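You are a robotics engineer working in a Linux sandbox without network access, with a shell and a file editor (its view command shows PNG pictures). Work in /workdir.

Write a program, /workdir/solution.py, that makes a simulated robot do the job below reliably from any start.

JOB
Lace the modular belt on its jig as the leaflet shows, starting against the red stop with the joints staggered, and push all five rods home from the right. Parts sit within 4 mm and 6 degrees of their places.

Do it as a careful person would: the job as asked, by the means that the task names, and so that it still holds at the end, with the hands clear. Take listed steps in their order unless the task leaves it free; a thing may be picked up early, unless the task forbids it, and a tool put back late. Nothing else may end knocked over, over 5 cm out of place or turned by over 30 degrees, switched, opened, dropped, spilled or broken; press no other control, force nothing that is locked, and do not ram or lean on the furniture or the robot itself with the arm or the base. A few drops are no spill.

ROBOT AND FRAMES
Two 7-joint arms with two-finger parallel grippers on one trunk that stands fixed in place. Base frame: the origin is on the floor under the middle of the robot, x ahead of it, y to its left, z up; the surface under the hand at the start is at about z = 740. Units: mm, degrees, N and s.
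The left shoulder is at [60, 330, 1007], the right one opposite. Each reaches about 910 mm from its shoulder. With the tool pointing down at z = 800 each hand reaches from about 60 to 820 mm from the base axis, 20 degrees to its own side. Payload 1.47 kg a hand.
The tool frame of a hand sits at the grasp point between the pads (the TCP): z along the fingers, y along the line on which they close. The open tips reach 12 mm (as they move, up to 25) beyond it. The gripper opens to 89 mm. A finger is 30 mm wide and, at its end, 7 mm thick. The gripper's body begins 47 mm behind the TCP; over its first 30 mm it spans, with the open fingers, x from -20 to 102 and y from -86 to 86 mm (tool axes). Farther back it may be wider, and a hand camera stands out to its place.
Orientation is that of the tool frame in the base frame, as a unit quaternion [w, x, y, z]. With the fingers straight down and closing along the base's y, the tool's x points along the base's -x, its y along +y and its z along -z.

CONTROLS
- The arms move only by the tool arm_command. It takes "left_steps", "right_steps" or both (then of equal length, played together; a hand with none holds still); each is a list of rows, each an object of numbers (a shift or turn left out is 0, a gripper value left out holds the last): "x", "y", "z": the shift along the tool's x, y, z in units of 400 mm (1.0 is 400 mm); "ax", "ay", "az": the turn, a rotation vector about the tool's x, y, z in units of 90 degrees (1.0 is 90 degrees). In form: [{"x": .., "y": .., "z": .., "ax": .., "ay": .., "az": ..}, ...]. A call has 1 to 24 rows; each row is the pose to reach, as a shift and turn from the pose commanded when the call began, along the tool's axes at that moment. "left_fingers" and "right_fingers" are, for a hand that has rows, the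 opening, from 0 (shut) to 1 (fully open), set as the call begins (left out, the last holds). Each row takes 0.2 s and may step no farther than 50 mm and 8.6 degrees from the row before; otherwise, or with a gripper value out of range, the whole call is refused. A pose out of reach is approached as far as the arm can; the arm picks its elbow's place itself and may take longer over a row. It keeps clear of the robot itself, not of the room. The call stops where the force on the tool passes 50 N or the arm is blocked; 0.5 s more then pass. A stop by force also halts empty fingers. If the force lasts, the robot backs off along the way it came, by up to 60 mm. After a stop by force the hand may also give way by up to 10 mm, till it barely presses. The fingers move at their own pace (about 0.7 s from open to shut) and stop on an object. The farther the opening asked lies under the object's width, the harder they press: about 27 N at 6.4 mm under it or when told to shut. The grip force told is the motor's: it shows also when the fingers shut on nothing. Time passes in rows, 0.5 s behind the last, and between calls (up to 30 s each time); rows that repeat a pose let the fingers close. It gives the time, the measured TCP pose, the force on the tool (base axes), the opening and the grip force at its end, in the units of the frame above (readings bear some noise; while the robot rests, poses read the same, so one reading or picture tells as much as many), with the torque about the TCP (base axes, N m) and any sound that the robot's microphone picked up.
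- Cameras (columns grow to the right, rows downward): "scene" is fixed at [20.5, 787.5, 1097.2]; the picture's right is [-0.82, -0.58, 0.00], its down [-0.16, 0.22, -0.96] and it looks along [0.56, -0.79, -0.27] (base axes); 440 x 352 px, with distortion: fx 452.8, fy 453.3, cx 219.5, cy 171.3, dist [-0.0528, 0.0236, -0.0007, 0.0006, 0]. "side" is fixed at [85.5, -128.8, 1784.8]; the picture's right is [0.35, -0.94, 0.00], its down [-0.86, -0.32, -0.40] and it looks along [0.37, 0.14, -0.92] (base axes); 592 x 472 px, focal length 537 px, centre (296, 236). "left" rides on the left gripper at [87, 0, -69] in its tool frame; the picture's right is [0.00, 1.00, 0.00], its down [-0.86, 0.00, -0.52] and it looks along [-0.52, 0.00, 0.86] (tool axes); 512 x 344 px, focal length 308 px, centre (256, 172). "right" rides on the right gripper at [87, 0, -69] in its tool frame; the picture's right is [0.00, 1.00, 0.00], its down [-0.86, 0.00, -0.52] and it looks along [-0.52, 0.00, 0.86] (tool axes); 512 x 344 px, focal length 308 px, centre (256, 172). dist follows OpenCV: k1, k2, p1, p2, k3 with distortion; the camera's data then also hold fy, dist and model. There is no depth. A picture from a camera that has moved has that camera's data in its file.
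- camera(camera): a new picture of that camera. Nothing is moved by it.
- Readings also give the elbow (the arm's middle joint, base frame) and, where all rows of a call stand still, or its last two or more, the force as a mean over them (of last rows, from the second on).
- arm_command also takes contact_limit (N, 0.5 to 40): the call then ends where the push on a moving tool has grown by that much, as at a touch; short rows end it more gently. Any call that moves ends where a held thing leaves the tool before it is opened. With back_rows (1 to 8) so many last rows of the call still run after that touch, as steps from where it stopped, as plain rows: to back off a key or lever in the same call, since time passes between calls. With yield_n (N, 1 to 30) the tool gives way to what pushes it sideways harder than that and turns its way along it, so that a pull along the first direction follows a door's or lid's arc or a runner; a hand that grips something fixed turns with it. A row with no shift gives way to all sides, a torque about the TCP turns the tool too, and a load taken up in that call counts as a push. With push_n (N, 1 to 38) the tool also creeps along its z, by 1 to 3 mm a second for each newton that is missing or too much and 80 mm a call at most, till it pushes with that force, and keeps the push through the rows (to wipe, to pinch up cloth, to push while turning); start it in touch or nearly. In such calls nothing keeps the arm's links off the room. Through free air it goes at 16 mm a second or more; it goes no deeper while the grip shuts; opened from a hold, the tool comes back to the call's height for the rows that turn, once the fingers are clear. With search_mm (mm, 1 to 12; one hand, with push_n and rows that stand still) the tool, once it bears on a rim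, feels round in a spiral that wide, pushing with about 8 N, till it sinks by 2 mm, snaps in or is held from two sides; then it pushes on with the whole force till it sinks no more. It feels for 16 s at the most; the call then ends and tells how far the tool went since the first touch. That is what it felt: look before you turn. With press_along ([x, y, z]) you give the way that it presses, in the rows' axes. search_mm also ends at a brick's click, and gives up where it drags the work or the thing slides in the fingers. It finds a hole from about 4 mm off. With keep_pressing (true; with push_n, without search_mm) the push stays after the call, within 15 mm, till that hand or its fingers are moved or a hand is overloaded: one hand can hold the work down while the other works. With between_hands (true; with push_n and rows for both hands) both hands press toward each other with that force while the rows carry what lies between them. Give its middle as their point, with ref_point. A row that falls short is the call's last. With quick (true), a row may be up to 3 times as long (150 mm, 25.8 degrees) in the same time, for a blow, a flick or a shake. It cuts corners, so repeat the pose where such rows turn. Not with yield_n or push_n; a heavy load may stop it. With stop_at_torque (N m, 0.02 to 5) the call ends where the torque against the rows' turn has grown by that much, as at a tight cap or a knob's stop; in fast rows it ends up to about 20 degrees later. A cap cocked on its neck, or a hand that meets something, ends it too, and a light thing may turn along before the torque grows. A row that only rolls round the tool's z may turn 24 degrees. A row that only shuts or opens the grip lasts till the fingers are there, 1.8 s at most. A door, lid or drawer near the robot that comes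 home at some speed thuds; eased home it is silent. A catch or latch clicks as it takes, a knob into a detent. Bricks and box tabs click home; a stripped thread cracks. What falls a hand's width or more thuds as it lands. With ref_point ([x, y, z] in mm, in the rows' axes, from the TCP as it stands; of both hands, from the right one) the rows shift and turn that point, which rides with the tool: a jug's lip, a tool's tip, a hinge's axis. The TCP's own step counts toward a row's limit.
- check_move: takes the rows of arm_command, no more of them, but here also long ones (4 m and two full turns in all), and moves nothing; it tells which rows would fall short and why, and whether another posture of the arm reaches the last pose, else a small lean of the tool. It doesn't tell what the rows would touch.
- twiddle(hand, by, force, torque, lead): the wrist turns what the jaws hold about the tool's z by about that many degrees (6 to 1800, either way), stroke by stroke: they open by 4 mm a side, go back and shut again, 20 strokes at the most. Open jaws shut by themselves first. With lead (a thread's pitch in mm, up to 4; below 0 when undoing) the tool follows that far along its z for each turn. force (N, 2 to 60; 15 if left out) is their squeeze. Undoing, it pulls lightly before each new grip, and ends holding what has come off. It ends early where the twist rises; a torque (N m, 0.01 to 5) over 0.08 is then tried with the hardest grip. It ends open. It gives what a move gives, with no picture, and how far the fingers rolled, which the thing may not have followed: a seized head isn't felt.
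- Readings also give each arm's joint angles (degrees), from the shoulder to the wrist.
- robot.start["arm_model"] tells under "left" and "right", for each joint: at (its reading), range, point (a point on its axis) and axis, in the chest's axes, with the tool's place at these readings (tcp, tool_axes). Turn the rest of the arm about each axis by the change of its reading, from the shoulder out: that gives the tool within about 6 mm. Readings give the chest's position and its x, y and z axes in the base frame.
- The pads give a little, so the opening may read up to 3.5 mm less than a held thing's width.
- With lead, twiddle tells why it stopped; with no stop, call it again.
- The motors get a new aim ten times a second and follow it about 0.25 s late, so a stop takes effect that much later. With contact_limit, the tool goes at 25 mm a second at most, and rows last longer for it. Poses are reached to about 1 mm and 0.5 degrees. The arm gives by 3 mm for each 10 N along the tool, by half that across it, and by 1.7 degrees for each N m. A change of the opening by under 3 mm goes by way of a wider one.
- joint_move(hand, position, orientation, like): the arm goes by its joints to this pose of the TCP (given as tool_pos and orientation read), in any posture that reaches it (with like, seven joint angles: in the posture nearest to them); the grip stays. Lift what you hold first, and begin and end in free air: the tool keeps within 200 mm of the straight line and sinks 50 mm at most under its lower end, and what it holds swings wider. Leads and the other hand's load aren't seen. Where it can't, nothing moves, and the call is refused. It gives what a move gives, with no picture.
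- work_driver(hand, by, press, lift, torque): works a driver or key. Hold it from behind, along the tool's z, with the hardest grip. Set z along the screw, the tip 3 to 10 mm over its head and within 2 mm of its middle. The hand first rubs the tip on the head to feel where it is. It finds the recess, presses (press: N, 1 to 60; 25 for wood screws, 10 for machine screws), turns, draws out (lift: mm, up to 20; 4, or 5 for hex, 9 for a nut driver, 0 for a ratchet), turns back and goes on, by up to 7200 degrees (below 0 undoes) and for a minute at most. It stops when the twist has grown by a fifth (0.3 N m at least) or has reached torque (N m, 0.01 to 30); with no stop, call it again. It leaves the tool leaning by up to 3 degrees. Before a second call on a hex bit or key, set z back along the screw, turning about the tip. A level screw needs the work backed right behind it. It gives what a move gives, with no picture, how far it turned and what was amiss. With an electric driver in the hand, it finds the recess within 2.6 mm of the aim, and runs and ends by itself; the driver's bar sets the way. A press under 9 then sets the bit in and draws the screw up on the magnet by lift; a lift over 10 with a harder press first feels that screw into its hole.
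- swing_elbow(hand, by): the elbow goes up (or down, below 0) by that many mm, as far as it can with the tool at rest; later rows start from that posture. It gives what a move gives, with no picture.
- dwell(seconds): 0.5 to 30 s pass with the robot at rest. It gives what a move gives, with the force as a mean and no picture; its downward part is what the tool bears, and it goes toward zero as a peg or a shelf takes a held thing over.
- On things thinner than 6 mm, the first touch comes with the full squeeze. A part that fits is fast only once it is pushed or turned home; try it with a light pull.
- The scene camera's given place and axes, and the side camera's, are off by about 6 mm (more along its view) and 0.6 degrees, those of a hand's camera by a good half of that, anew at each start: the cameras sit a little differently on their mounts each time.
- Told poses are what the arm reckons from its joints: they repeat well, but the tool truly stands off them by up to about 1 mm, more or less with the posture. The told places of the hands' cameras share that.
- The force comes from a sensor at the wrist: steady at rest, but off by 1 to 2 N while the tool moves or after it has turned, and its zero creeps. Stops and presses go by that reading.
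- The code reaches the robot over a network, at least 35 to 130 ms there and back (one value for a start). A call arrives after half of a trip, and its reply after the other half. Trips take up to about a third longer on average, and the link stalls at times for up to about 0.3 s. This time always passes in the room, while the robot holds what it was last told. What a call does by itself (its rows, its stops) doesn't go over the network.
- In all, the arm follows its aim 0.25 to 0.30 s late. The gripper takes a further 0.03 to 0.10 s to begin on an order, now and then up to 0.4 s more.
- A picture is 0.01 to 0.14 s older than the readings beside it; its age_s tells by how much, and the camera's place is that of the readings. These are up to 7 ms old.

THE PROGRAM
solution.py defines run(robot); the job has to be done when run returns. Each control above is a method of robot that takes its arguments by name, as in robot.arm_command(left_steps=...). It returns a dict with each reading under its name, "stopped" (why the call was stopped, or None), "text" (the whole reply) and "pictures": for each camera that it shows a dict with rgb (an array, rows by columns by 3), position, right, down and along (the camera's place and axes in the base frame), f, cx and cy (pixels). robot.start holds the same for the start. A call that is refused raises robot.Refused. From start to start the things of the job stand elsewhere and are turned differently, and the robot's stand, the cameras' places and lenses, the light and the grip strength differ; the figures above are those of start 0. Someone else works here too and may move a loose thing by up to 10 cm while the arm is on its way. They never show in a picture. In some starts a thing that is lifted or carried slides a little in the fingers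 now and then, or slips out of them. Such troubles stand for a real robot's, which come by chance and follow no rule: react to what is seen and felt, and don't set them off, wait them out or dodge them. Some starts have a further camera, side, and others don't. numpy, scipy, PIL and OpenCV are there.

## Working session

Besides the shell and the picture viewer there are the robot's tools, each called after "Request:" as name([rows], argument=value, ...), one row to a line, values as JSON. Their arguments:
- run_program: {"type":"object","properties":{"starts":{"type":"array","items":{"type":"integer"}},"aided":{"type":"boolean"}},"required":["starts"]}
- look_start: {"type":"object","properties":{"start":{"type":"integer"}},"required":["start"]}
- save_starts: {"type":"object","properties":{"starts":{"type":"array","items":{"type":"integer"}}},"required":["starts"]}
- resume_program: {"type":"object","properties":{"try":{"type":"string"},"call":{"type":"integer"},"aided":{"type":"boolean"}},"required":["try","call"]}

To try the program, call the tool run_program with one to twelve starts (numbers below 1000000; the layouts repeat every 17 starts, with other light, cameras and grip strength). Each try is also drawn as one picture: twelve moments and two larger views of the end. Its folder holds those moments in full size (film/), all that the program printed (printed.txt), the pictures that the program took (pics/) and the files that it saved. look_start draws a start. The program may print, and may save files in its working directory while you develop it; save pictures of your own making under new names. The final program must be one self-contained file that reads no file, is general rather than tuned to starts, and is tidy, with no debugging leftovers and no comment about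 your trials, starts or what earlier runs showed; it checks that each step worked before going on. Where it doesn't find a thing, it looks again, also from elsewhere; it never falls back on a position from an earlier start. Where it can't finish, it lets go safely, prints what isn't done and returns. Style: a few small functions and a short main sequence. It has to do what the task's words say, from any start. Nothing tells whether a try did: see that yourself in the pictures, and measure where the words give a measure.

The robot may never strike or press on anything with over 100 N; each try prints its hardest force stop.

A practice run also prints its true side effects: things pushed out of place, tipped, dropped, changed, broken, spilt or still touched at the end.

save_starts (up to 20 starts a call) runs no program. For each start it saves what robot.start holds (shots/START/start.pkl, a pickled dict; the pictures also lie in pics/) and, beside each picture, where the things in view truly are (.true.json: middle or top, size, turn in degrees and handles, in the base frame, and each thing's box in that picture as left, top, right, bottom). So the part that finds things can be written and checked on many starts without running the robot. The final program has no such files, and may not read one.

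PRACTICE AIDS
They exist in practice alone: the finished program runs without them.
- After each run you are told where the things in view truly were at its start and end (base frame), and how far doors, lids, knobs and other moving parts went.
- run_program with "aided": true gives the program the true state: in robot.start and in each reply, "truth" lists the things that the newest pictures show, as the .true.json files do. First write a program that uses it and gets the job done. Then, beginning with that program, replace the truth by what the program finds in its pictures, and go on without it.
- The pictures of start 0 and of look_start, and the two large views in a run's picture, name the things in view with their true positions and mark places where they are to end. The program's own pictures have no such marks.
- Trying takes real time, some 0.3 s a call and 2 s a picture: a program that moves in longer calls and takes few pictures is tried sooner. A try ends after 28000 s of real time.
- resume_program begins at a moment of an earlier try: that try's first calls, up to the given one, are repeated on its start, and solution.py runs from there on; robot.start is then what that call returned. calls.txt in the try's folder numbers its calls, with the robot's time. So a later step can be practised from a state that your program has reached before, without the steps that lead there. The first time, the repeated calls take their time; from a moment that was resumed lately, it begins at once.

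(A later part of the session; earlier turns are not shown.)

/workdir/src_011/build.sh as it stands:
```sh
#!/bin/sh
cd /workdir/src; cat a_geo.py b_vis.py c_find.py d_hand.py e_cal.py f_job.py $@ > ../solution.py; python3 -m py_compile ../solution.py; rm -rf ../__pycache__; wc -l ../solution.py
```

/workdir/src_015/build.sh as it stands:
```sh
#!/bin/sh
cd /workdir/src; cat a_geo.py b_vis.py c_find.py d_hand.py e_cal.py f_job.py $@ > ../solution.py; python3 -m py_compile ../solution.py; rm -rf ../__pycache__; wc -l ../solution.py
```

Request:
run_program(starts=[200,201,202,203,204,205,206,207,208,209,210,211])

```text
start 200: the program ran to its end; ended at 778 s after 433 calls; force stops 0; side effects: none; picture: runs/016_start200/film.png
truly, at the start (base frame, mm): long belt module middle [641.0, 267.0, 747.0], turned -70.0 degrees; short belt module middle [402.0, -360.0, 747.0], turned -89.0 degrees; short flight module middle [364.0, 346.0, 760.0], turned -107.0 degrees; long flight module middle [643.0, 143.0, 760.0], turned -61.0 degrees; long belt module middle [556.0, 117.0, 747.0], turned -89.0 degrees; short belt module middle [472.0, -193.0, 747.0], turned -106.0 degrees; short belt module middle [345.0, -185.0, 747.0], turned -89.0 degrees; long belt module middle [457.0, 278.0, 747.0], turned -98.0 degrees; long flight module middle [552.0, 338.0, 760.0], turned -97.0 degrees; short flight module middle [359.0, 253.0, 760.0], turned -82.0 degrees; short belt module middle [377.0, 106.0, 747.0], turned -83.0 degrees; long belt module middle [463.0, 112.0, 747.0], turned -81.0 degrees; hinge rod middle [466.0, -321.0, 757.0], turned 180.0 degrees; hinge rod middle [506.0, -321.0, 757.0], turned 180.0 degrees; hinge rod middle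 [546.0, -321.0, 757.0], turned 180.0 degrees; hinge rod middle [586.0, -321.0, 757.0], turned 180.0 degrees
truly, at the end (base frame, mm): long belt module middle [421.0, -43.0, 777.0], turned -90.0 degrees; short belt module middle [422.0, 29.0, 777.0], turned -90.0 degrees; short flight module middle [459.0, -67.0, 790.0], turned -90.0 degrees; long flight module middle [573.0, -43.0, 790.0], turned -90.0 degrees; long belt module middle [610.0, 5.0, 777.0], turned -90.0 degrees; short belt module middle [535.0, -67.0, 777.0], turned -90.0 degrees; short belt module middle [497.0, 29.0, 777.0], turned -90.0 degrees; long belt module middle [498.0, -43.0, 777.0], turned -90.0 degrees; long flight module middle [459.0, 5.0, 790.0], turned -90.0 degrees; short flight module middle [573.0, 29.0, 790.0], turned -90.0 degrees; short belt module middle [610.0, -67.0, 777.0], turned -90.0 degrees; long belt module middle [535.0, 5.0, 777.0], turned -90.0 degrees; hinge rod middle [478.0, -23.0, 777.0], turned -180.0 degrees; hinge rod middle [516.0, -23.0, 777.0], turned -180.0 degrees; hinge rod middle [554.0, -23.0, 777.0], turned -179.0 degrees; hinge rod middle [591.0, -23.0, 777.0], turned -180.0 degrees

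start 201: the program ran to its end; ended at 853 s after 451 calls; force stops 0; side effects: none; picture: runs/016_start201/film.png
truly, at the start (base frame, mm): long belt module middle [645.0, 248.0, 747.0], turned -103.0 degrees; short belt module middle [401.0, -387.0, 747.0], turned -76.0 degrees; short flight module middle [354.0, 294.0, 760.0], turned -82.0 degrees; long flight module middle [673.0, 93.0, 760.0], turned -72.0 degrees; long belt module middle [566.0, 97.0, 747.0], turned -84.0 degrees; short belt module middle [361.0, -303.0, 747.0], turned -77.0 degrees; short belt module middle [497.0, -182.0, 747.0], turned -57.0 degrees; long belt module middle [458.0, 316.0, 747.0], turned -101.0 degrees; long flight module middle [553.0, 325.0, 760.0], turned -82.0 degrees; short flight module middle [344.0, 200.0, 760.0], turned -88.0 degrees; short belt module middle [362.0, 129.0, 747.0], turned -87.0 degrees; long belt module middle [465.0, 162.0, 747.0], turned -69.0 degrees; hinge rod middle [466.0, -321.0, 757.0], turned 180.0 degrees; hinge rod middle [506.0, -321.0, 757.0], turned 180.0 degrees; hinge rod middle [546.0, -321.0, 757.0], turned 180.0 degrees; hinge rod middle [586.0, -321.0, 757.0], turned 180.0 degrees
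truly, at the end (base frame, mm): long belt module middle [498.0, -43.0, 777.0], turned -90.0 degrees; short belt module middle [422.0, 29.0, 777.0], turned -90.0 degrees; short flight module middle [460.0, -67.0, 790.0], turned -90.0 degrees; long flight module middle [460.0, 5.0, 790.0], turned -90.0 degrees; long belt module middle [610.0, 5.0, 777.0], turned -90.0 degrees; short belt module middle [498.0, 29.0, 777.0], turned -90.0 degrees; short belt module middle [535.0, -67.0, 777.0], turned -90.0 degrees; long belt module middle [422.0, -43.0, 777.0], turned -90.0 degrees; long flight module middle [573.0, -43.0, 790.0], turned -90.0 degrees; short flight module middle [573.0, 29.0, 790.0], turned -90.0 degrees; short belt module middle [610.0, -67.0, 777.0], turned -90.0 degrees; long belt module middle [535.0, 5.0, 777.0], turned -90.0 degrees; hinge rod middle [479.0, -23.0, 777.0], turned -180.0 degrees; hinge rod middle [517.0, -23.0, 777.0], turned -180.0 degrees; hinge rod middle [554.0, -23.0, 777.0], turned -180.0 degrees; hinge rod middle [592.0, -23.0, 777.0], turned -180.0 degrees

start 202: the program ran to its end; ended at 720 s after 424 calls; force stops 0; side effects: none; picture: runs/016_start202/film.png
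truly, at the start (base frame, mm): long belt module middle [706.0, 288.0, 747.0], turned -58.0 degrees; short belt module middle [397.0, -366.0, 747.0], turned -59.0 degrees; short flight module middle [389.0, 310.0, 760.0], turned -72.0 degrees; long flight module middle [631.0, 168.0, 760.0], turned -91.0 degrees; long belt module middle [548.0, 116.0, 747.0], turned -101.0 degrees; short belt module middle [387.0, -268.0, 747.0], turned -100.0 degrees; short belt module middle [428.0, -173.0, 747.0], turned -70.0 degrees; long belt module middle [470.0, 304.0, 747.0], turned -86.0 degrees; long flight module middle [555.0, 300.0, 760.0], turned -92.0 degrees; short flight module middle [354.0, 234.0, 760.0], turned -72.0 degrees; short belt module middle [454.0, 211.0, 747.0], turned -86.0 degrees; long belt module middle [465.0, 119.0, 747.0], turned -92.0 degrees; hinge rod middle [466.0, -321.0, 757.0], turned 180.0 degrees; hinge rod middle [506.0, -321.0, 757.0], turned 180.0 degrees; hinge rod middle [546.0, -321.0, 757.0], turned 180.0 degrees; hinge rod middle [586.0, -321.0, 757.0], turned 180.0 degrees
truly, at the end (base frame, mm): long belt module middle [421.0, -43.0, 777.0], turned -90.0 degrees; short belt module middle [421.0, 29.0, 777.0], turned -90.0 degrees; short flight module middle [459.0, -67.0, 790.0], turned -90.0 degrees; long flight module middle [573.0, -43.0, 790.0], turned -90.0 degrees; long belt module middle [610.0, 4.0, 777.0], turned -90.0 degrees; short belt module middle [497.0, 29.0, 777.0], turned -90.0 degrees; short belt module middle [535.0, -67.0, 777.0], turned -90.0 degrees; long belt module middle [497.0, -43.0, 777.0], turned -90.0 degrees; long flight module middle [459.0, 5.0, 790.0], turned -90.0 degrees; short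 flight module middle [573.0, 29.0, 790.0], turned -90.0 degrees; short belt module middle [610.0, -68.0, 777.0], turned -90.0 degrees; long belt module middle [535.0, 5.0, 777.0], turned -90.0 degrees; hinge rod middle [478.0, -23.0, 777.0], turned 180.0 degrees; hinge rod middle [516.0, -23.0, 777.0], turned 180.0 degrees; hinge rod middle [554.0, -23.0, 777.0], turned -180.0 degrees; hinge rod middle [592.0, -23.0, 777.0], turned -180.0 degrees

start 203: the program ran to its end; ended at 756 s after 435 calls; force stops 0; side effects: none; picture: runs/016_start203/film.png
truly, at the start (base frame, mm): long belt module middle [645.0, 312.0, 747.0], turned -100.0 degrees; short belt module middle [396.0, -347.0, 747.0], turned -81.0 degrees; short flight module middle [386.0, 332.0, 760.0], turned -116.0 degrees; long flight module middle [639.0, 162.0, 760.0], turned -120.0 degrees; long belt module middle [538.0, 143.0, 747.0], turned -85.0 degrees; short belt module middle [490.0, -160.0, 747.0], turned -94.0 degrees; short belt module middle [405.0, -154.0, 747.0], turned -55.0 degrees; long belt module middle [466.0, 283.0, 747.0], turned -92.0 degrees; long flight module middle [556.0, 305.0, 760.0], turned -76.0 degrees; short flight module middle [382.0, 247.0, 760.0], turned -100.0 degrees; short belt module middle [377.0, 118.0, 747.0], turned -81.0 degrees; long belt module middle [450.0, 122.0, 747.0], turned -93.0 degrees; hinge rod middle [466.0, -321.0, 757.0], turned 180.0 degrees; hinge rod middle [506.0, -321.0, 757.0], turned 180.0 degrees; hinge rod middle [546.0, -321.0, 757.0], turned 180.0 degrees; hinge rod middle [586.0, -321.0, 757.0], turned 180.0 degrees
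truly, at the end (base frame, mm): long belt module middle [422.0, -43.0, 777.0], turned -89.0 degrees; short belt module middle [422.0, 29.0, 777.0], turned -90.0 degrees; short flight module middle [460.0, -67.0, 790.0], turned -90.0 degrees; long flight module middle [573.0, -43.0, 790.0], turned -90.0 degrees; long belt module middle [610.0, 5.0, 777.0], turned -90.0 degrees; short belt module middle [535.0, -67.0, 777.0], turned -90.0 degrees; short belt module middle [497.0, 29.0, 777.0], turned -90.0 degrees; long belt module middle [498.0, -43.0, 777.0], turned -90.0 degrees; long flight module middle [460.0, 5.0, 790.0], turned -90.0 degrees; short flight module middle [573.0, 29.0, 790.0], turned -90.0 degrees; short belt module middle [610.0, -67.0, 777.0], turned -90.0 degrees; long belt module middle [535.0, 5.0, 777.0], turned -90.0 degrees; hinge rod middle [479.0, -23.0, 777.0], turned -180.0 degrees; hinge rod middle [516.0, -23.0, 777.0], turned 0.0 degrees; hinge rod middle [554.0, -23.0, 777.0], turned 0.0 degrees; hinge rod middle [591.0, -24.0, 777.0], turned -180.0 degrees

start 204: the program ran to its end; ended at 725 s after 431 calls; force stops 0; side effects: none; picture: runs/016_start204/film.png
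truly, at the start (base frame, mm): long belt module middle [655.0, 327.0, 747.0], turned -52.0 degrees; short belt module middle [416.0, -411.0, 747.0], turned -97.0 degrees; short flight module middle [378.0, 293.0, 760.0], turned -79.0 degrees; long flight module middle [694.0, 129.0, 760.0], turned -75.0 degrees; long belt module middle [580.0, 159.0, 747.0], turned -118.0 degrees; short belt module middle [497.0, -157.0, 747.0], turned -92.0 degrees; short belt module middle [370.0, -209.0, 747.0], turned -80.0 degrees; long belt module middle [465.0, 286.0, 747.0], turned -84.0 degrees; long flight module middle [545.0, 312.0, 760.0], turned -84.0 degrees; short flight module middle [365.0, 200.0, 760.0], turned -82.0 degrees; short belt module middle [382.0, 128.0, 747.0], turned -95.0 degrees; long belt module middle [477.0, 156.0, 747.0], turned -104.0 degrees; hinge rod middle [466.0, -321.0, 757.0], turned 180.0 degrees; hinge rod middle [506.0, -321.0, 757.0], turned 180.0 degrees; hinge rod middle [546.0, -321.0, 757.0], turned 180.0 degrees; hinge rod middle [586.0, -321.0, 757.0], turned 180.0 degrees
truly, at the end (base frame, mm): long belt module middle [422.0, -43.0, 777.0], turned -90.0 degrees; short belt module middle [422.0, 29.0, 777.0], turned -90.0 degrees; short flight module middle [460.0, -67.0, 790.0], turned -90.0 degrees; long flight module middle [573.0, -43.0, 790.0], turned -90.0 degrees; long belt module middle [610.0, 5.0, 777.0], turned -90.0 degrees; short belt module middle [535.0, -67.0, 777.0], turned -90.0 degrees; short belt module middle [498.0, 29.0, 777.0], turned -90.0 degrees; long belt module middle [498.0, -43.0, 777.0], turned -90.0 degrees; long flight module middle [460.0, 5.0, 790.0], turned -90.0 degrees; short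 flight module middle [573.0, 29.0, 790.0], turned -90.0 degrees; short belt module middle [610.0, -67.0, 777.0], turned -90.0 degrees; long belt module middle [535.0, 5.0, 777.0], turned -90.0 degrees; hinge rod middle [479.0, -23.0, 777.0], turned -180.0 degrees; hinge rod middle [517.0, -23.0, 777.0], turned -180.0 degrees; hinge rod middle [554.0, -23.0, 777.0], turned 180.0 degrees

start 205: the program ran to its end; ended at 763 s after 428 calls; force stops 0; side effects: none; picture: runs/016_start205/film.png
truly, at the start (base frame, mm): long belt module middle [671.0, 294.0, 747.0], turned -90.0 degrees; short belt module middle [396.0, -406.0, 747.0], turned -89.0 degrees; short flight module middle [347.0, 335.0, 760.0], turned -91.0 degrees; long flight module middle [662.0, 154.0, 760.0], turned -117.0 degrees; long belt module middle [560.0, 102.0, 747.0], turned -80.0 degrees; short belt module middle [465.0, -154.0, 747.0], turned -83.0 degrees; short belt module middle [357.0, -176.0, 747.0], turned -87.0 degrees; long belt module middle [459.0, 326.0, 747.0], turned -92.0 degrees; long flight module middle [546.0, 277.0, 760.0], turned -77.0 degrees; short flight module middle [441.0, 228.0, 760.0], turned -92.0 degrees; short belt module middle [357.0, 113.0, 747.0], turned -118.0 degrees; long belt module middle [459.0, 107.0, 747.0], turned -85.0 degrees; hinge rod middle [466.0, -321.0, 757.0], turned 180.0 degrees; hinge rod middle [506.0, -321.0, 757.0], turned 180.0 degrees; hinge rod middle [546.0, -321.0, 757.0], turned 180.0 degrees; hinge rod middle [586.0, -321.0, 757.0], turned 180.0 degrees
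truly, at the end (base frame, mm): long belt module middle [421.0, -43.0, 777.0], turned -89.0 degrees; short belt module middle [421.0, 29.0, 777.0], turned -90.0 degrees; short flight module middle [459.0, -67.0, 790.0], turned -90.0 degrees; long flight module middle [573.0, -43.0, 790.0], turned -90.0 degrees; long belt module middle [610.0, 5.0, 777.0], turned -90.0 degrees; short belt module middle [535.0, -67.0, 777.0], turned -90.0 degrees; short belt module middle [497.0, 29.0, 777.0], turned -90.0 degrees; long belt module middle [497.0, -43.0, 777.0], turned -90.0 degrees; long flight module middle [459.0, 5.0, 790.0], turned -90.0 degrees; short flight module middle [573.0, 29.0, 790.0], turned -90.0 degrees; short belt module middle [610.0, -67.0, 777.0], turned -90.0 degrees; long belt module middle [535.0, 5.0, 777.0], turned -90.0 degrees; hinge rod middle [478.0, -23.0, 777.0], turned -180.0 degrees; hinge rod middle [516.0, -23.0, 777.0], turned 0.0 degrees; hinge rod middle [554.0, -23.0, 777.0], turned -180.0 degrees; hinge rod middle [591.0, -23.0, 777.0], turned -180.0 degrees

start 206: the program ran to its end; ended at 749 s after 443 calls; force stops 0; side effects: none; picture: runs/016_start206/film.png
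truly, at the start (base frame, mm): long belt module middle [644.0, 322.0, 747.0], turned -100.0 degrees; short belt module middle [401.0, -397.0, 747.0], turned -69.0 degrees; short flight module middle [375.0, 319.0, 760.0], turned -91.0 degrees; long flight module middle [658.0, 171.0, 760.0], turned -81.0 degrees; long belt module middle [556.0, 139.0, 747.0], turned -96.0 degrees; short belt module middle [352.0, -292.0, 747.0], turned -96.0 degrees; short belt module middle [489.0, -167.0, 747.0], turned -65.0 degrees; long belt module middle [460.0, 273.0, 747.0], turned -96.0 degrees; long flight module middle [563.0, 336.0, 760.0], turned -93.0 degrees; short flight module middle [363.0, 244.0, 760.0], turned -89.0 degrees; short belt module middle [378.0, 131.0, 747.0], turned -95.0 degrees; long belt module middle [462.0, 109.0, 747.0], turned -88.0 degrees; hinge rod middle [466.0, -321.0, 757.0], turned 180.0 degrees; hinge rod middle [506.0, -321.0, 757.0], turned 180.0 degrees; hinge rod middle [546.0, -321.0, 757.0], turned 180.0 degrees; hinge rod middle [586.0, -321.0, 757.0], turned 180.0 degrees
truly, at the end (base frame, mm): long belt module middle [422.0, -43.0, 777.0], turned -89.0 degrees; short belt module middle [422.0, 29.0, 777.0], turned -90.0 degrees; short flight module middle [460.0, -67.0, 789.0], turned -90.0 degrees; long flight module middle [573.0, -43.0, 790.0], turned -90.0 degrees; long belt module middle [610.0, 5.0, 777.0], turned -90.0 degrees; short belt module middle [498.0, 29.0, 777.0], turned -90.0 degrees; short belt module middle [535.0, -67.0, 777.0], turned -90.0 degrees; long belt module middle [498.0, -43.0, 777.0], turned -90.0 degrees; long flight module middle [460.0, 5.0, 790.0], turned -90.0 degrees; short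 flight module middle [573.0, 29.0, 790.0], turned -90.0 degrees; short belt module middle [610.0, -67.0, 777.0], turned -90.0 degrees; long belt module middle [535.0, 5.0, 777.0], turned -90.0 degrees; hinge rod middle [479.0, -23.0, 777.0], turned -180.0 degrees; hinge rod middle [517.0, -23.0, 777.0], turned -180.0 degrees; hinge rod middle [554.0, -23.0, 777.0], turned 180.0 degrees; hinge rod middle [592.0, -23.0, 777.0], turned 180.0 degrees

start 207: the program ran to its end; ended at 771 s after 444 calls; force stops 0; side effects: none; picture: runs/016_start207/film.png
truly, at the start (base frame, mm): long belt module middle [638.0, 256.0, 747.0], turned -67.0 degrees; short belt module middle [385.0, -353.0, 747.0], turned -95.0 degrees; short flight module middle [369.0, 316.0, 760.0], turned -69.0 degrees; long flight module middle [668.0, 134.0, 760.0], turned -88.0 degrees; long belt module middle [540.0, 117.0, 747.0], turned -88.0 degrees; short belt module middle [469.0, -172.0, 747.0], turned -85.0 degrees; short belt module middle [392.0, -191.0, 747.0], turned -79.0 degrees; long belt module middle [466.0, 320.0, 747.0], turned -93.0 degrees; long flight module middle [543.0, 275.0, 760.0], turned -98.0 degrees; short flight module middle [369.0, 243.0, 760.0], turned -87.0 degrees; short belt module middle [368.0, 119.0, 747.0], turned -68.0 degrees; long belt module middle [458.0, 185.0, 747.0], turned -84.0 degrees; hinge rod middle [466.0, -321.0, 757.0], turned 180.0 degrees; hinge rod middle [506.0, -321.0, 757.0], turned 180.0 degrees; hinge rod middle [546.0, -321.0, 757.0], turned 180.0 degrees; hinge rod middle [586.0, -321.0, 757.0], turned 180.0 degrees
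truly, at the end (base frame, mm): long belt module middle [497.0, -43.0, 777.0], turned -90.0 degrees; short belt module middle [421.0, 29.0, 777.0], turned -90.0 degrees; short flight module middle [459.0, -67.0, 790.0], turned -90.0 degrees; long flight module middle [573.0, -43.0, 790.0], turned -90.0 degrees; long belt module middle [610.0, 5.0, 777.0], turned -90.0 degrees; short belt module middle [535.0, -67.0, 777.0], turned -90.0 degrees; short belt module middle [497.0, 29.0, 777.0], turned -90.0 degrees; long belt module middle [421.0, -43.0, 777.0], turned -90.0 degrees; long flight module middle [459.0, 5.0, 790.0], turned -90.0 degrees; short flight module middle [573.0, 29.0, 790.0], turned -90.0 degrees; short belt module middle [610.0, -67.0, 777.0], turned -90.0 degrees; long belt module middle [535.0, 5.0, 777.0], turned -90.0 degrees; hinge rod middle [478.0, -23.0, 777.0], turned -180.0 degrees; hinge rod middle [516.0, -23.0, 777.0], turned -180.0 degrees; hinge rod middle [554.0, -23.0, 777.0], turned 180.0 degrees; hinge rod middle [592.0, -23.0, 777.0], turned 180.0 degrees

start 208: the program ran to its end; ended at 732 s after 437 calls; force stops 0; side effects: none; picture: runs/016_start208/film.png
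truly, at the start (base frame, mm): long belt module middle [654.0, 319.0, 747.0], turned -63.0 degrees; short belt module middle [388.0, -341.0, 747.0], turned -68.0 degrees; short flight module middle [359.0, 336.0, 760.0], turned -119.0 degrees; long flight module middle [638.0, 161.0, 760.0], turned -113.0 degrees; long belt module middle [550.0, 167.0, 747.0], turned -86.0 degrees; short belt module middle [364.0, -260.0, 747.0], turned -86.0 degrees; short belt module middle [470.0, -132.0, 747.0], turned -116.0 degrees; long belt module middle [463.0, 321.0, 747.0], turned -95.0 degrees; long flight module middle [549.0, 319.0, 760.0], turned -107.0 degrees; short flight module middle [356.0, 212.0, 760.0], turned -86.0 degrees; short belt module middle [356.0, 143.0, 747.0], turned -91.0 degrees; long belt module middle [459.0, 181.0, 747.0], turned -100.0 degrees; hinge rod middle [466.0, -321.0, 757.0], turned 180.0 degrees; hinge rod middle [506.0, -321.0, 757.0], turned 180.0 degrees; hinge rod middle [546.0, -321.0, 757.0], turned 180.0 degrees; hinge rod middle [586.0, -321.0, 757.0], turned 180.0 degrees
truly, at the end (base frame, mm): long belt module middle [421.0, -43.0, 777.0], turned -90.0 degrees; short belt module middle [421.0, 29.0, 777.0], turned -90.0 degrees; short flight module middle [459.0, -67.0, 790.0], turned -90.0 degrees; long flight module middle [573.0, -43.0, 790.0], turned -90.0 degrees; long belt module middle [610.0, 5.0, 777.0], turned -90.0 degrees; short belt module middle [497.0, 29.0, 777.0], turned -90.0 degrees; short belt module middle [535.0, -67.0, 777.0], turned -90.0 degrees; long belt module middle [497.0, -43.0, 777.0], turned -90.0 degrees; long flight module middle [459.0, 5.0, 790.0], turned -90.0 degrees; short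 flight module middle [573.0, 29.0, 790.0], turned -90.0 degrees; short belt module middle [610.0, -67.0, 777.0], turned -90.0 degrees; long belt module middle [535.0, 5.0, 777.0], turned -90.0 degrees; hinge rod middle [478.0, -23.0, 777.0], turned 180.0 degrees; hinge rod middle [516.0, -23.0, 777.0], turned -180.0 degrees; hinge rod middle [554.0, -23.0, 777.0], turned -180.0 degrees; hinge rod middle [592.0, -23.0, 777.0], turned 0.0 degrees

start 209: the program ran to its end; ended at 838 s after 448 calls; force stops 0; side effects: none; picture: runs/016_start209/film.png
truly, at the start (base frame, mm): long belt module middle [725.0, 277.0, 747.0], turned -88.0 degrees; short belt module middle [363.0, -352.0, 747.0], turned -90.0 degrees; short flight module middle [351.0, 325.0, 760.0], turned -103.0 degrees; long flight module middle [692.0, 77.0, 760.0], turned -90.0 degrees; long belt module middle [576.0, 157.0, 747.0], turned -67.0 degrees; short belt module middle [380.0, -261.0, 747.0], turned -95.0 degrees; short belt module middle [436.0, -148.0, 747.0], turned -79.0 degrees; long belt module middle [455.0, 289.0, 747.0], turned -88.0 degrees; long flight module middle [552.0, 297.0, 760.0], turned -77.0 degrees; short flight module middle [352.0, 226.0, 760.0], turned -99.0 degrees; short belt module middle [356.0, 125.0, 747.0], turned -92.0 degrees; long belt module middle [455.0, 134.0, 747.0], turned -99.0 degrees; hinge rod middle [466.0, -321.0, 757.0], turned 180.0 degrees; hinge rod middle [506.0, -321.0, 757.0], turned 180.0 degrees; hinge rod middle [546.0, -321.0, 757.0], turned 180.0 degrees; hinge rod middle [586.0, -321.0, 757.0], turned 180.0 degrees
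truly, at the end (base frame, mm): long belt module middle [421.0, -43.0, 777.0], turned -90.0 degrees; short belt module middle [422.0, 29.0, 777.0], turned -90.0 degrees; short flight module middle [460.0, -67.0, 790.0], turned -90.0 degrees; long flight module middle [460.0, 5.0, 790.0], turned -90.0 degrees; long belt module middle [610.0, 5.0, 777.0], turned -90.0 degrees; short belt module middle [497.0, 29.0, 777.0], turned -90.0 degrees; short belt module middle [535.0, -67.0, 777.0], turned -90.0 degrees; long belt module middle [498.0, -43.0, 777.0], turned -90.0 degrees; long flight module middle [573.0, -43.0, 790.0], turned -90.0 degrees; short flight module middle [573.0, 29.0, 790.0], turned -90.0 degrees; short belt module middle [610.0, -67.0, 777.0], turned -90.0 degrees; long belt module middle [535.0, 5.0, 777.0], turned -90.0 degrees; hinge rod middle [479.0, -23.0, 777.0], turned 180.0 degrees; hinge rod middle [517.0, -23.0, 777.0], turned -180.0 degrees; hinge rod middle [554.0, -23.0, 777.0], turned -180.0 degrees; hinge rod middle [592.0, -23.0, 777.0], turned -180.0 degrees

start 210: the program ran to its end; ended at 773 s after 433 calls; force stops 0; side effects: none; picture: runs/016_start210/film.png
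truly, at the start (base frame, mm): long belt module middle [640.0, 332.0, 747.0], turned -108.0 degrees; short belt module middle [387.0, -371.0, 747.0], turned -83.0 degrees; short flight module middle [356.0, 308.0, 760.0], turned -109.0 degrees; long flight module middle [640.0, 172.0, 760.0], turned -86.0 degrees; long belt module middle [548.0, 119.0, 747.0], turned -84.0 degrees; short belt module middle [481.0, -144.0, 747.0], turned -57.0 degrees; short belt module middle [357.0, -211.0, 747.0], turned -93.0 degrees; long belt module middle [464.0, 278.0, 747.0], turned -88.0 degrees; long flight module middle [547.0, 289.0, 760.0], turned -101.0 degrees; short flight module middle [361.0, 224.0, 760.0], turned -86.0 degrees; short belt module middle [366.0, 139.0, 747.0], turned -82.0 degrees; long belt module middle [468.0, 137.0, 747.0], turned -83.0 degrees; hinge rod middle [466.0, -321.0, 757.0], turned 180.0 degrees; hinge rod middle [506.0, -321.0, 757.0], turned 180.0 degrees; hinge rod middle [546.0, -321.0, 757.0], turned 180.0 degrees; hinge rod middle [586.0, -321.0, 757.0], turned 180.0 degrees
truly, at the end (base frame, mm): long belt module middle [421.0, -43.0, 777.0], turned -90.0 degrees; short belt module middle [422.0, 29.0, 777.0], turned -90.0 degrees; short flight module middle [459.0, -67.0, 790.0], turned -90.0 degrees; long flight module middle [573.0, -43.0, 790.0], turned -90.0 degrees; long belt module middle [610.0, 5.0, 777.0], turned -90.0 degrees; short belt module middle [535.0, -67.0, 777.0], turned -90.0 degrees; short belt module middle [498.0, 29.0, 777.0], turned -90.0 degrees; long belt module middle [498.0, -43.0, 777.0], turned -90.0 degrees; long flight module middle [460.0, 5.0, 790.0], turned -90.0 degrees; short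 flight module middle [573.0, 29.0, 790.0], turned -90.0 degrees; short belt module middle [610.0, -67.0, 777.0], turned -90.0 degrees; long belt module middle [535.0, 5.0, 777.0], turned -90.0 degrees; hinge rod middle [479.0, -23.0, 777.0], turned 180.0 degrees; hinge rod middle [517.0, -23.0, 777.0], turned 180.0 degrees; hinge rod middle [554.0, -23.0, 777.0], turned -180.0 degrees; hinge rod middle [592.0, -23.0, 777.0], turned 180.0 degrees

start 211: the program ran to its end; ended at 714 s after 427 calls; force stops 0; side effects: none; picture: runs/016_start211/film.png
truly, at the start (base frame, mm): long belt module middle [666.0, 247.0, 747.0], turned -99.0 degrees; short belt module middle [393.0, -385.0, 747.0], turned -100.0 degrees; short flight module middle [455.0, 224.0, 760.0], turned -85.0 degrees; long flight module middle [648.0, 117.0, 760.0], turned -52.0 degrees; long belt module middle [544.0, 161.0, 747.0], turned -91.0 degrees; short belt module middle [370.0, -284.0, 747.0], turned -81.0 degrees; short belt module middle [491.0, -191.0, 747.0], turned -115.0 degrees; long belt module middle [461.0, 322.0, 747.0], turned -81.0 degrees; long flight module middle [547.0, 284.0, 760.0], turned -85.0 degrees; short flight module middle [360.0, 240.0, 760.0], turned -108.0 degrees; short belt module middle [370.0, 130.0, 747.0], turned -76.0 degrees; long belt module middle [458.0, 110.0, 747.0], turned -103.0 degrees; hinge rod middle [466.0, -321.0, 757.0], turned 180.0 degrees; hinge rod middle [506.0, -321.0, 757.0], turned 180.0 degrees; hinge rod middle [546.0, -321.0, 757.0], turned 180.0 degrees; hinge rod middle [586.0, -321.0, 757.0], turned 180.0 degrees
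truly, at the end (base frame, mm): long belt module middle [497.0, -43.0, 777.0], turned -90.0 degrees; short belt module middle [421.0, 29.0, 777.0], turned -90.0 degrees; short flight module middle [573.0, 29.0, 790.0], turned -90.0 degrees; long flight module middle [573.0, -43.0, 790.0], turned -90.0 degrees; long belt module middle [535.0, 5.0, 777.0], turned -90.0 degrees; short belt module middle [497.0, 29.0, 777.0], turned -90.0 degrees; short belt module middle [535.0, -67.0, 777.0], turned -90.0 degrees; long belt module middle [421.0, -43.0, 777.0], turned -89.0 degrees; long flight module middle [459.0, 5.0, 790.0], turned -90.0 degrees; short flight module middle [460.0, -67.0, 790.0], turned -90.0 degrees; short belt module middle [610.0, -67.0, 777.0], turned -90.0 degrees; long belt module middle [610.0, 5.0, 777.0], turned -90.0 degrees; hinge rod middle [478.0, -23.0, 777.0], turned -180.0 degrees; hinge rod middle [516.0, -23.0, 777.0], turned 180.0 degrees; hinge rod middle [554.0, -23.0, 777.0], turned 180.0 degrees; hinge rod middle [591.0, -23.0, 777.0], turned 0.0 degrees
```

```bash
cd /workdir/runs; wc -c 016_*/printed.txt; ls 016_start204 016_start204/film; cd ../w; python3 seq.py 016 | cut -c1-260
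```

```text
0 016_start200/printed.txt
0 016_start201/printed.txt
0 016_start202/printed.txt
0 016_start203/printed.txt
0 016_start204/printed.txt
0 016_start205/printed.txt
0 016_start206/printed.txt
0 016_start207/printed.txt
0 016_start208/printed.txt
0 016_start209/printed.txt
0 016_start210/printed.txt
0 016_start211/printed.txt
0 total
016_start204:
calls.txt
film
film.png
log.pkl
pics
printed.txt
solution.py
trace.txt

016_start204/film:
00_0s.png
01_31s.png
02_71s.png
03_96s.png
04_126s.png
05_179s.png
06_224s.png
07_316s.png
08_399s.png
09_493s.png
10_681s.png
11_725s.png
== 016_start200 
  sb: A1#170 nopick A2#177 ok
== 016_start201 
  lb: A1#143 nopick A2#150 ok
== 016_start202 

== 016_start203 
  lb: A1#234 !slip nocarry A1#246 ok
== 016_start204 

== 016_start205 
  sb: A1#43 nopick A2#50 ok
== 016_start206 
  sf: A1#68 !slip nocarry A1#81 ok
== 016_start207 
  lb: A2#16 !slip nocarry A1#29 ok
== 016_start208 

== 016_start209 

== 016_start210 

== 016_start211 
```

View /workdir/runs/016_start204/film.png

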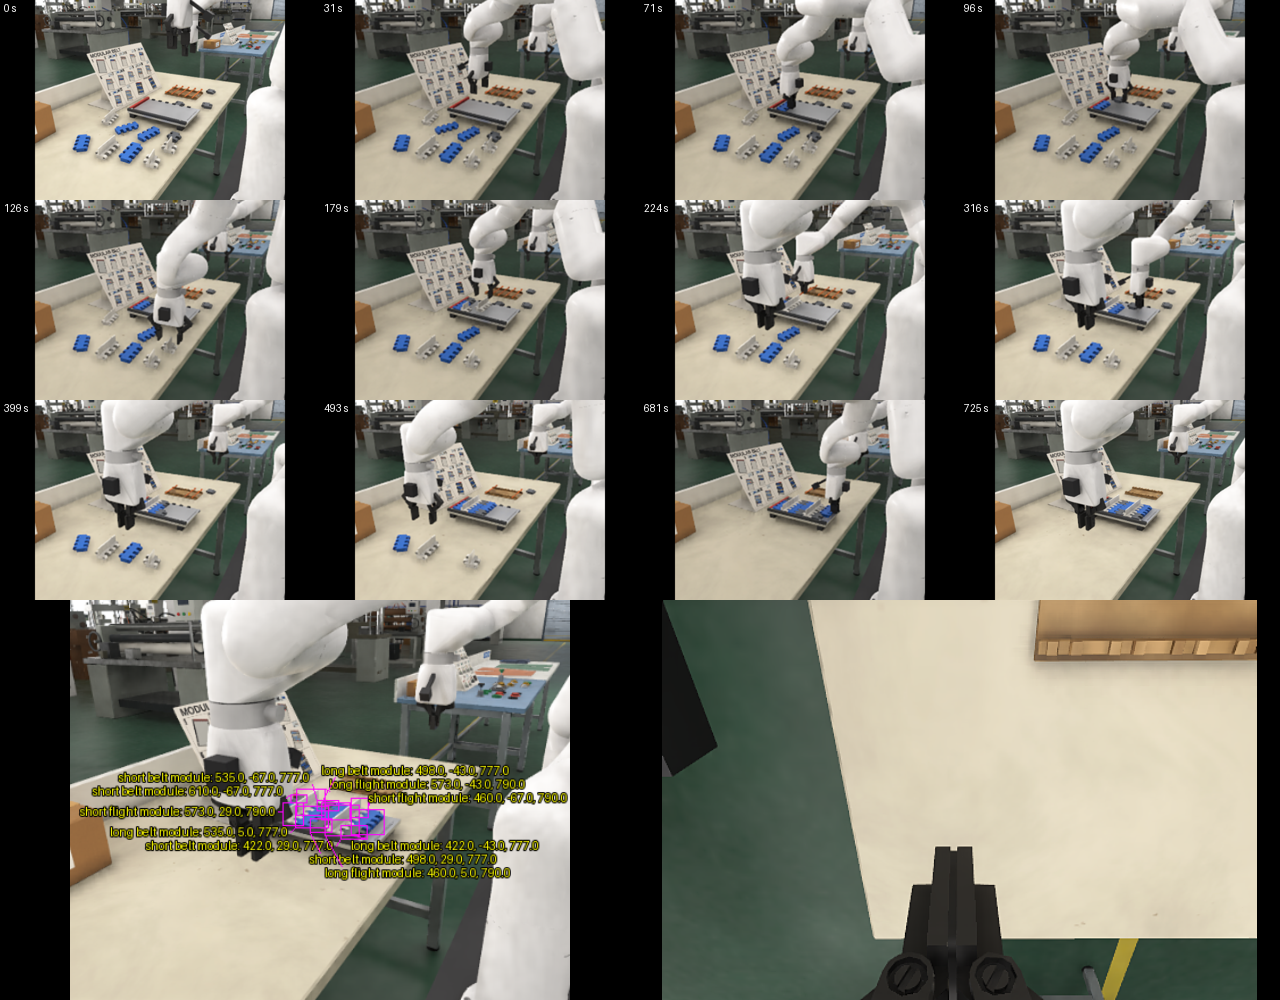

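```bash
cd /workdir/w; python3 - <<'EOF'
import glob,cv2,numpy as np
ims=[]
for d in sorted(glob.glob('/workdir/runs/016_*')):
    f=sorted(glob.glob(d+'/pics/*right.png'))[-1]
    im=cv2.imread(f); cv2.putText(im,d[-3:]+' '+f.split('/')[-1],(5,20),0,0.6,(0,0,255),2); ims.append(im)
m=np.vstack([np.hstack(ims[i:i+3]) for i in range(0,12,3)])
cv2.imwrite('m.png',m)
EOF
ls ../runs/016_start204/pics | tail -8; grep -n "camera" ../runs/016_start204/trace.txt | tail -3
```

```text
462_right.json
462_right.png
465_right.json
465_right.png
471_right.json
471_right.png
479_right.json
479_right.png
776:  #417 pick camera right
784:  #423 see_in_hand camera right
794:  #430 push_home camera right
```

View /workdir/w/m.png

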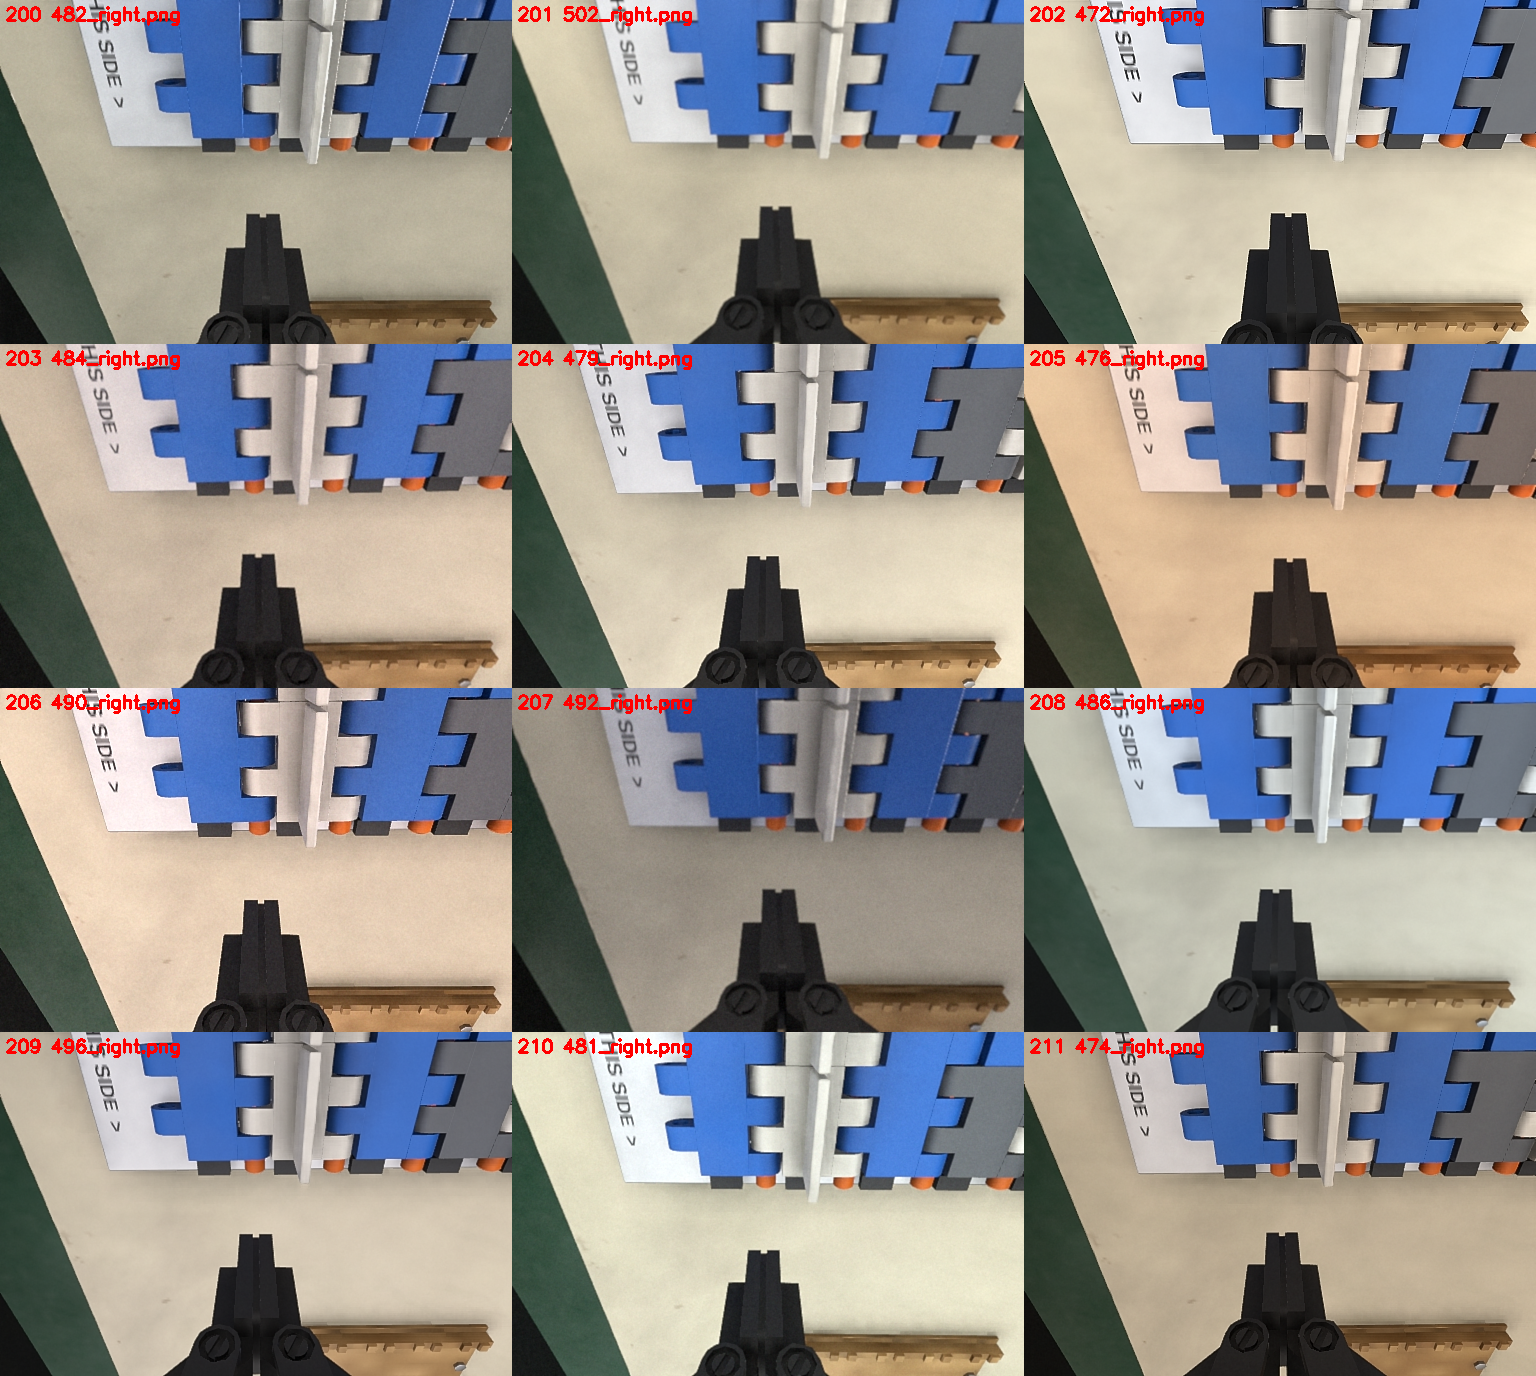

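```bash
cd /workdir/w; cat tr.sh; ./tr.sh 016_start200 168 178 | cut -c1-230; echo; ./tr.sh 016_start201 141 151 | cut -c1-230; echo; ./tr.sh 016_start205 41 51 | cut -c1-230
```

```text
#!/bin/sh
awk -v a=$2 -v b=$3 '/^  #/{n=substr($1,2)+0} n>=a&&n<=b' /workdir/runs/$1/trace.txt | grep -v "found \[" | sed 's/stopped in row \([0-9]*\) ([a-z]* hand): the force on the tool changed.*/TOUCH \1/' | cut -c1-200
  #168 park 303.1 l [396.8, 380.3, 931.2] F [-0.6, -1.6, 0.1] o 15.7
  #169 approach 305.8 r [471.0, -192.5, 876.6] F [0.2, -0.3, -0.2] o 88.7
  #170 approach camera right
    rods ['rod [ -13.65 -369.2   -13.      0.      0.      0.28] m0.00', 'rod [-132.29 -369.51  -13.      0.      0.      0.01] m0.00', 'rod [-172.3  -370.57  -13.      0.      0.     -0.02] m0.00']
APPROACH right short belt [-165.95 -173.25  -30.2     0.      0.    -15.86] m0.98
  #171 pick 308.2 r [472.3, -193.3, 876.6] F [0.1, -0.1, -0.1] o 61.9
  #172 pick 312.5 r [471.5, -193.0, 795.2] F [0.1, 0.0, 0.2] o 61.9
  #173 pick camera right
    fit_module False short belt [-165.98 -173.37  -30.49    0.      0.    -15.86] m0.51
PICK False short belt [-165.98 -173.37  -30.49    0.      0.    -15.86] m0.51
  #174 approach 314.7 r [471.1, -193.5, 876.6] F [0.3, 0.0, 0.0] o 88.7
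  #175 approach camera right
    rods ['rod [ -13.83 -368.75  -13.      0.      0.      0.17] m0.00', 'rod [-132.37 -369.47  -13.      0.      0.     -0.09] m0.00', 'rod [-172.23 -369.55  -13.      0.      0.     -0.03] m0.00']
    tumbled ['short belt [ -76.83 -184.19  -30.66   -0.22    0.75  -29.5 ] m0.90']
  #176 approach 328.9 r [561.0, -204.2, 876.9] F [0.2, 0.2, 0.0] o 88.7
  #177 approach camera right
    rods ['rod [ -92.17 -369.69  -13.      0.      0.     -0.11] m0.00', 'rod [-132.29 -370.26  -13.      0.      0.     -0.11] m0.00', 'rod [-172.2  -369.93  -13.      0.      0.     -0.13] m0.00']
APPROACH right short belt [ -76.7  -184.24  -30.15    0.      0.    -29.38] m0.98
  #178 pick 331.6 r [560.9, -204.2, 877.0] F [0.2, -0.1, -0.1] o 61.9

  #141 park 246.7 r [397.2, -419.2, 931.5] F [0.0, 0.0, -0.2] o 0.0
  #142 approach 248.9 l [463.5, 162.4, 876.6] F [0.3, 0.4, -0.3] o 88.5
  #143 approach camera left
APPROACH left long belt [-172.04  182.36  -29.89    0.      0.     21.32] m1.00
  #144 pick 251.5 l [464.4, 162.2, 876.7] F [0.1, 0.3, 0.1] o 61.5
  #145 pick 255.7 l [464.6, 163.1, 796.0] F [0.0, -0.1, 0.2] o 61.5
  #146 pick camera left
    fit_module False long belt [-172.04  182.36  -29.91    0.      0.     21.31] m0.51
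PICK False long belt [-172.04  182.36  -29.91    0.      0.     21.31] m0.51
  #147 approach 257.8 l [464.5, 162.8, 876.7] F [0.4, 0.2, -0.1] o 88.5
  #148 approach camera left
    tumbled ['long belt [-90.28 147.52 -30.8    0.51   0.19  27.16] m0.95']
  #149 approach 271.6 l [545.9, 127.0, 876.8] F [0.0, 0.0, 0.1] o 88.5
  #150 approach camera left
APPROACH left long belt [-90.19 146.97 -29.9    0.     0.    27.12] m1.00
  #151 pick 274.7 l [546.6, 126.9, 876.7] F [0.1, 0.0, -0.2] o 61.5

  #41 seat 80.0 l [582.2, -0.5, 844.5] F [0.4, -0.4, -0.1] o 16.4
  #42 approach 84.3 l [355.9, 111.3, 876.7] F [-0.1, -0.8, -0.3] o 88.8
  #43 approach camera left
APPROACH left short belt [-280.37  132.78  -30.16    0.      0.    -28.49] m0.99
  #44 pick 87.5 l [356.4, 112.6, 876.7] F [0.2, -0.9, -0.1] o 62.0
  #45 pick 91.8 l [356.8, 112.2, 796.2] F [0.0, 0.1, 0.2] o 62.0
  #46 pick camera left
    fit_module False short belt [-280.33  132.85  -30.36    0.      0.    -28.51] m0.52
PICK False short belt [-280.33  132.85  -30.36    0.      0.    -28.51] m0.52
  #47 approach 93.9 l [356.4, 112.3, 877.3] F [-0.2, 0.2, 0.1] o 88.8
  #48 approach camera left
    tumbled []
  #49 approach 107.8 l [375.5, 200.9, 877.4] F [0.0, 0.1, 0.1] o 88.8
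  #50 approach camera left
APPROACH left short belt [-260.99  221.29  -30.14    0.      0.    -30.04] m0.99
  #51 pick 110.5 l [375.9, 201.2, 877.4] F [-0.2, 0.0, -0.1] o 62.0
```

```bash
cd /workdir/src; ./build.sh dev.py drop.py
```

```text
1362 ../solution.py
```

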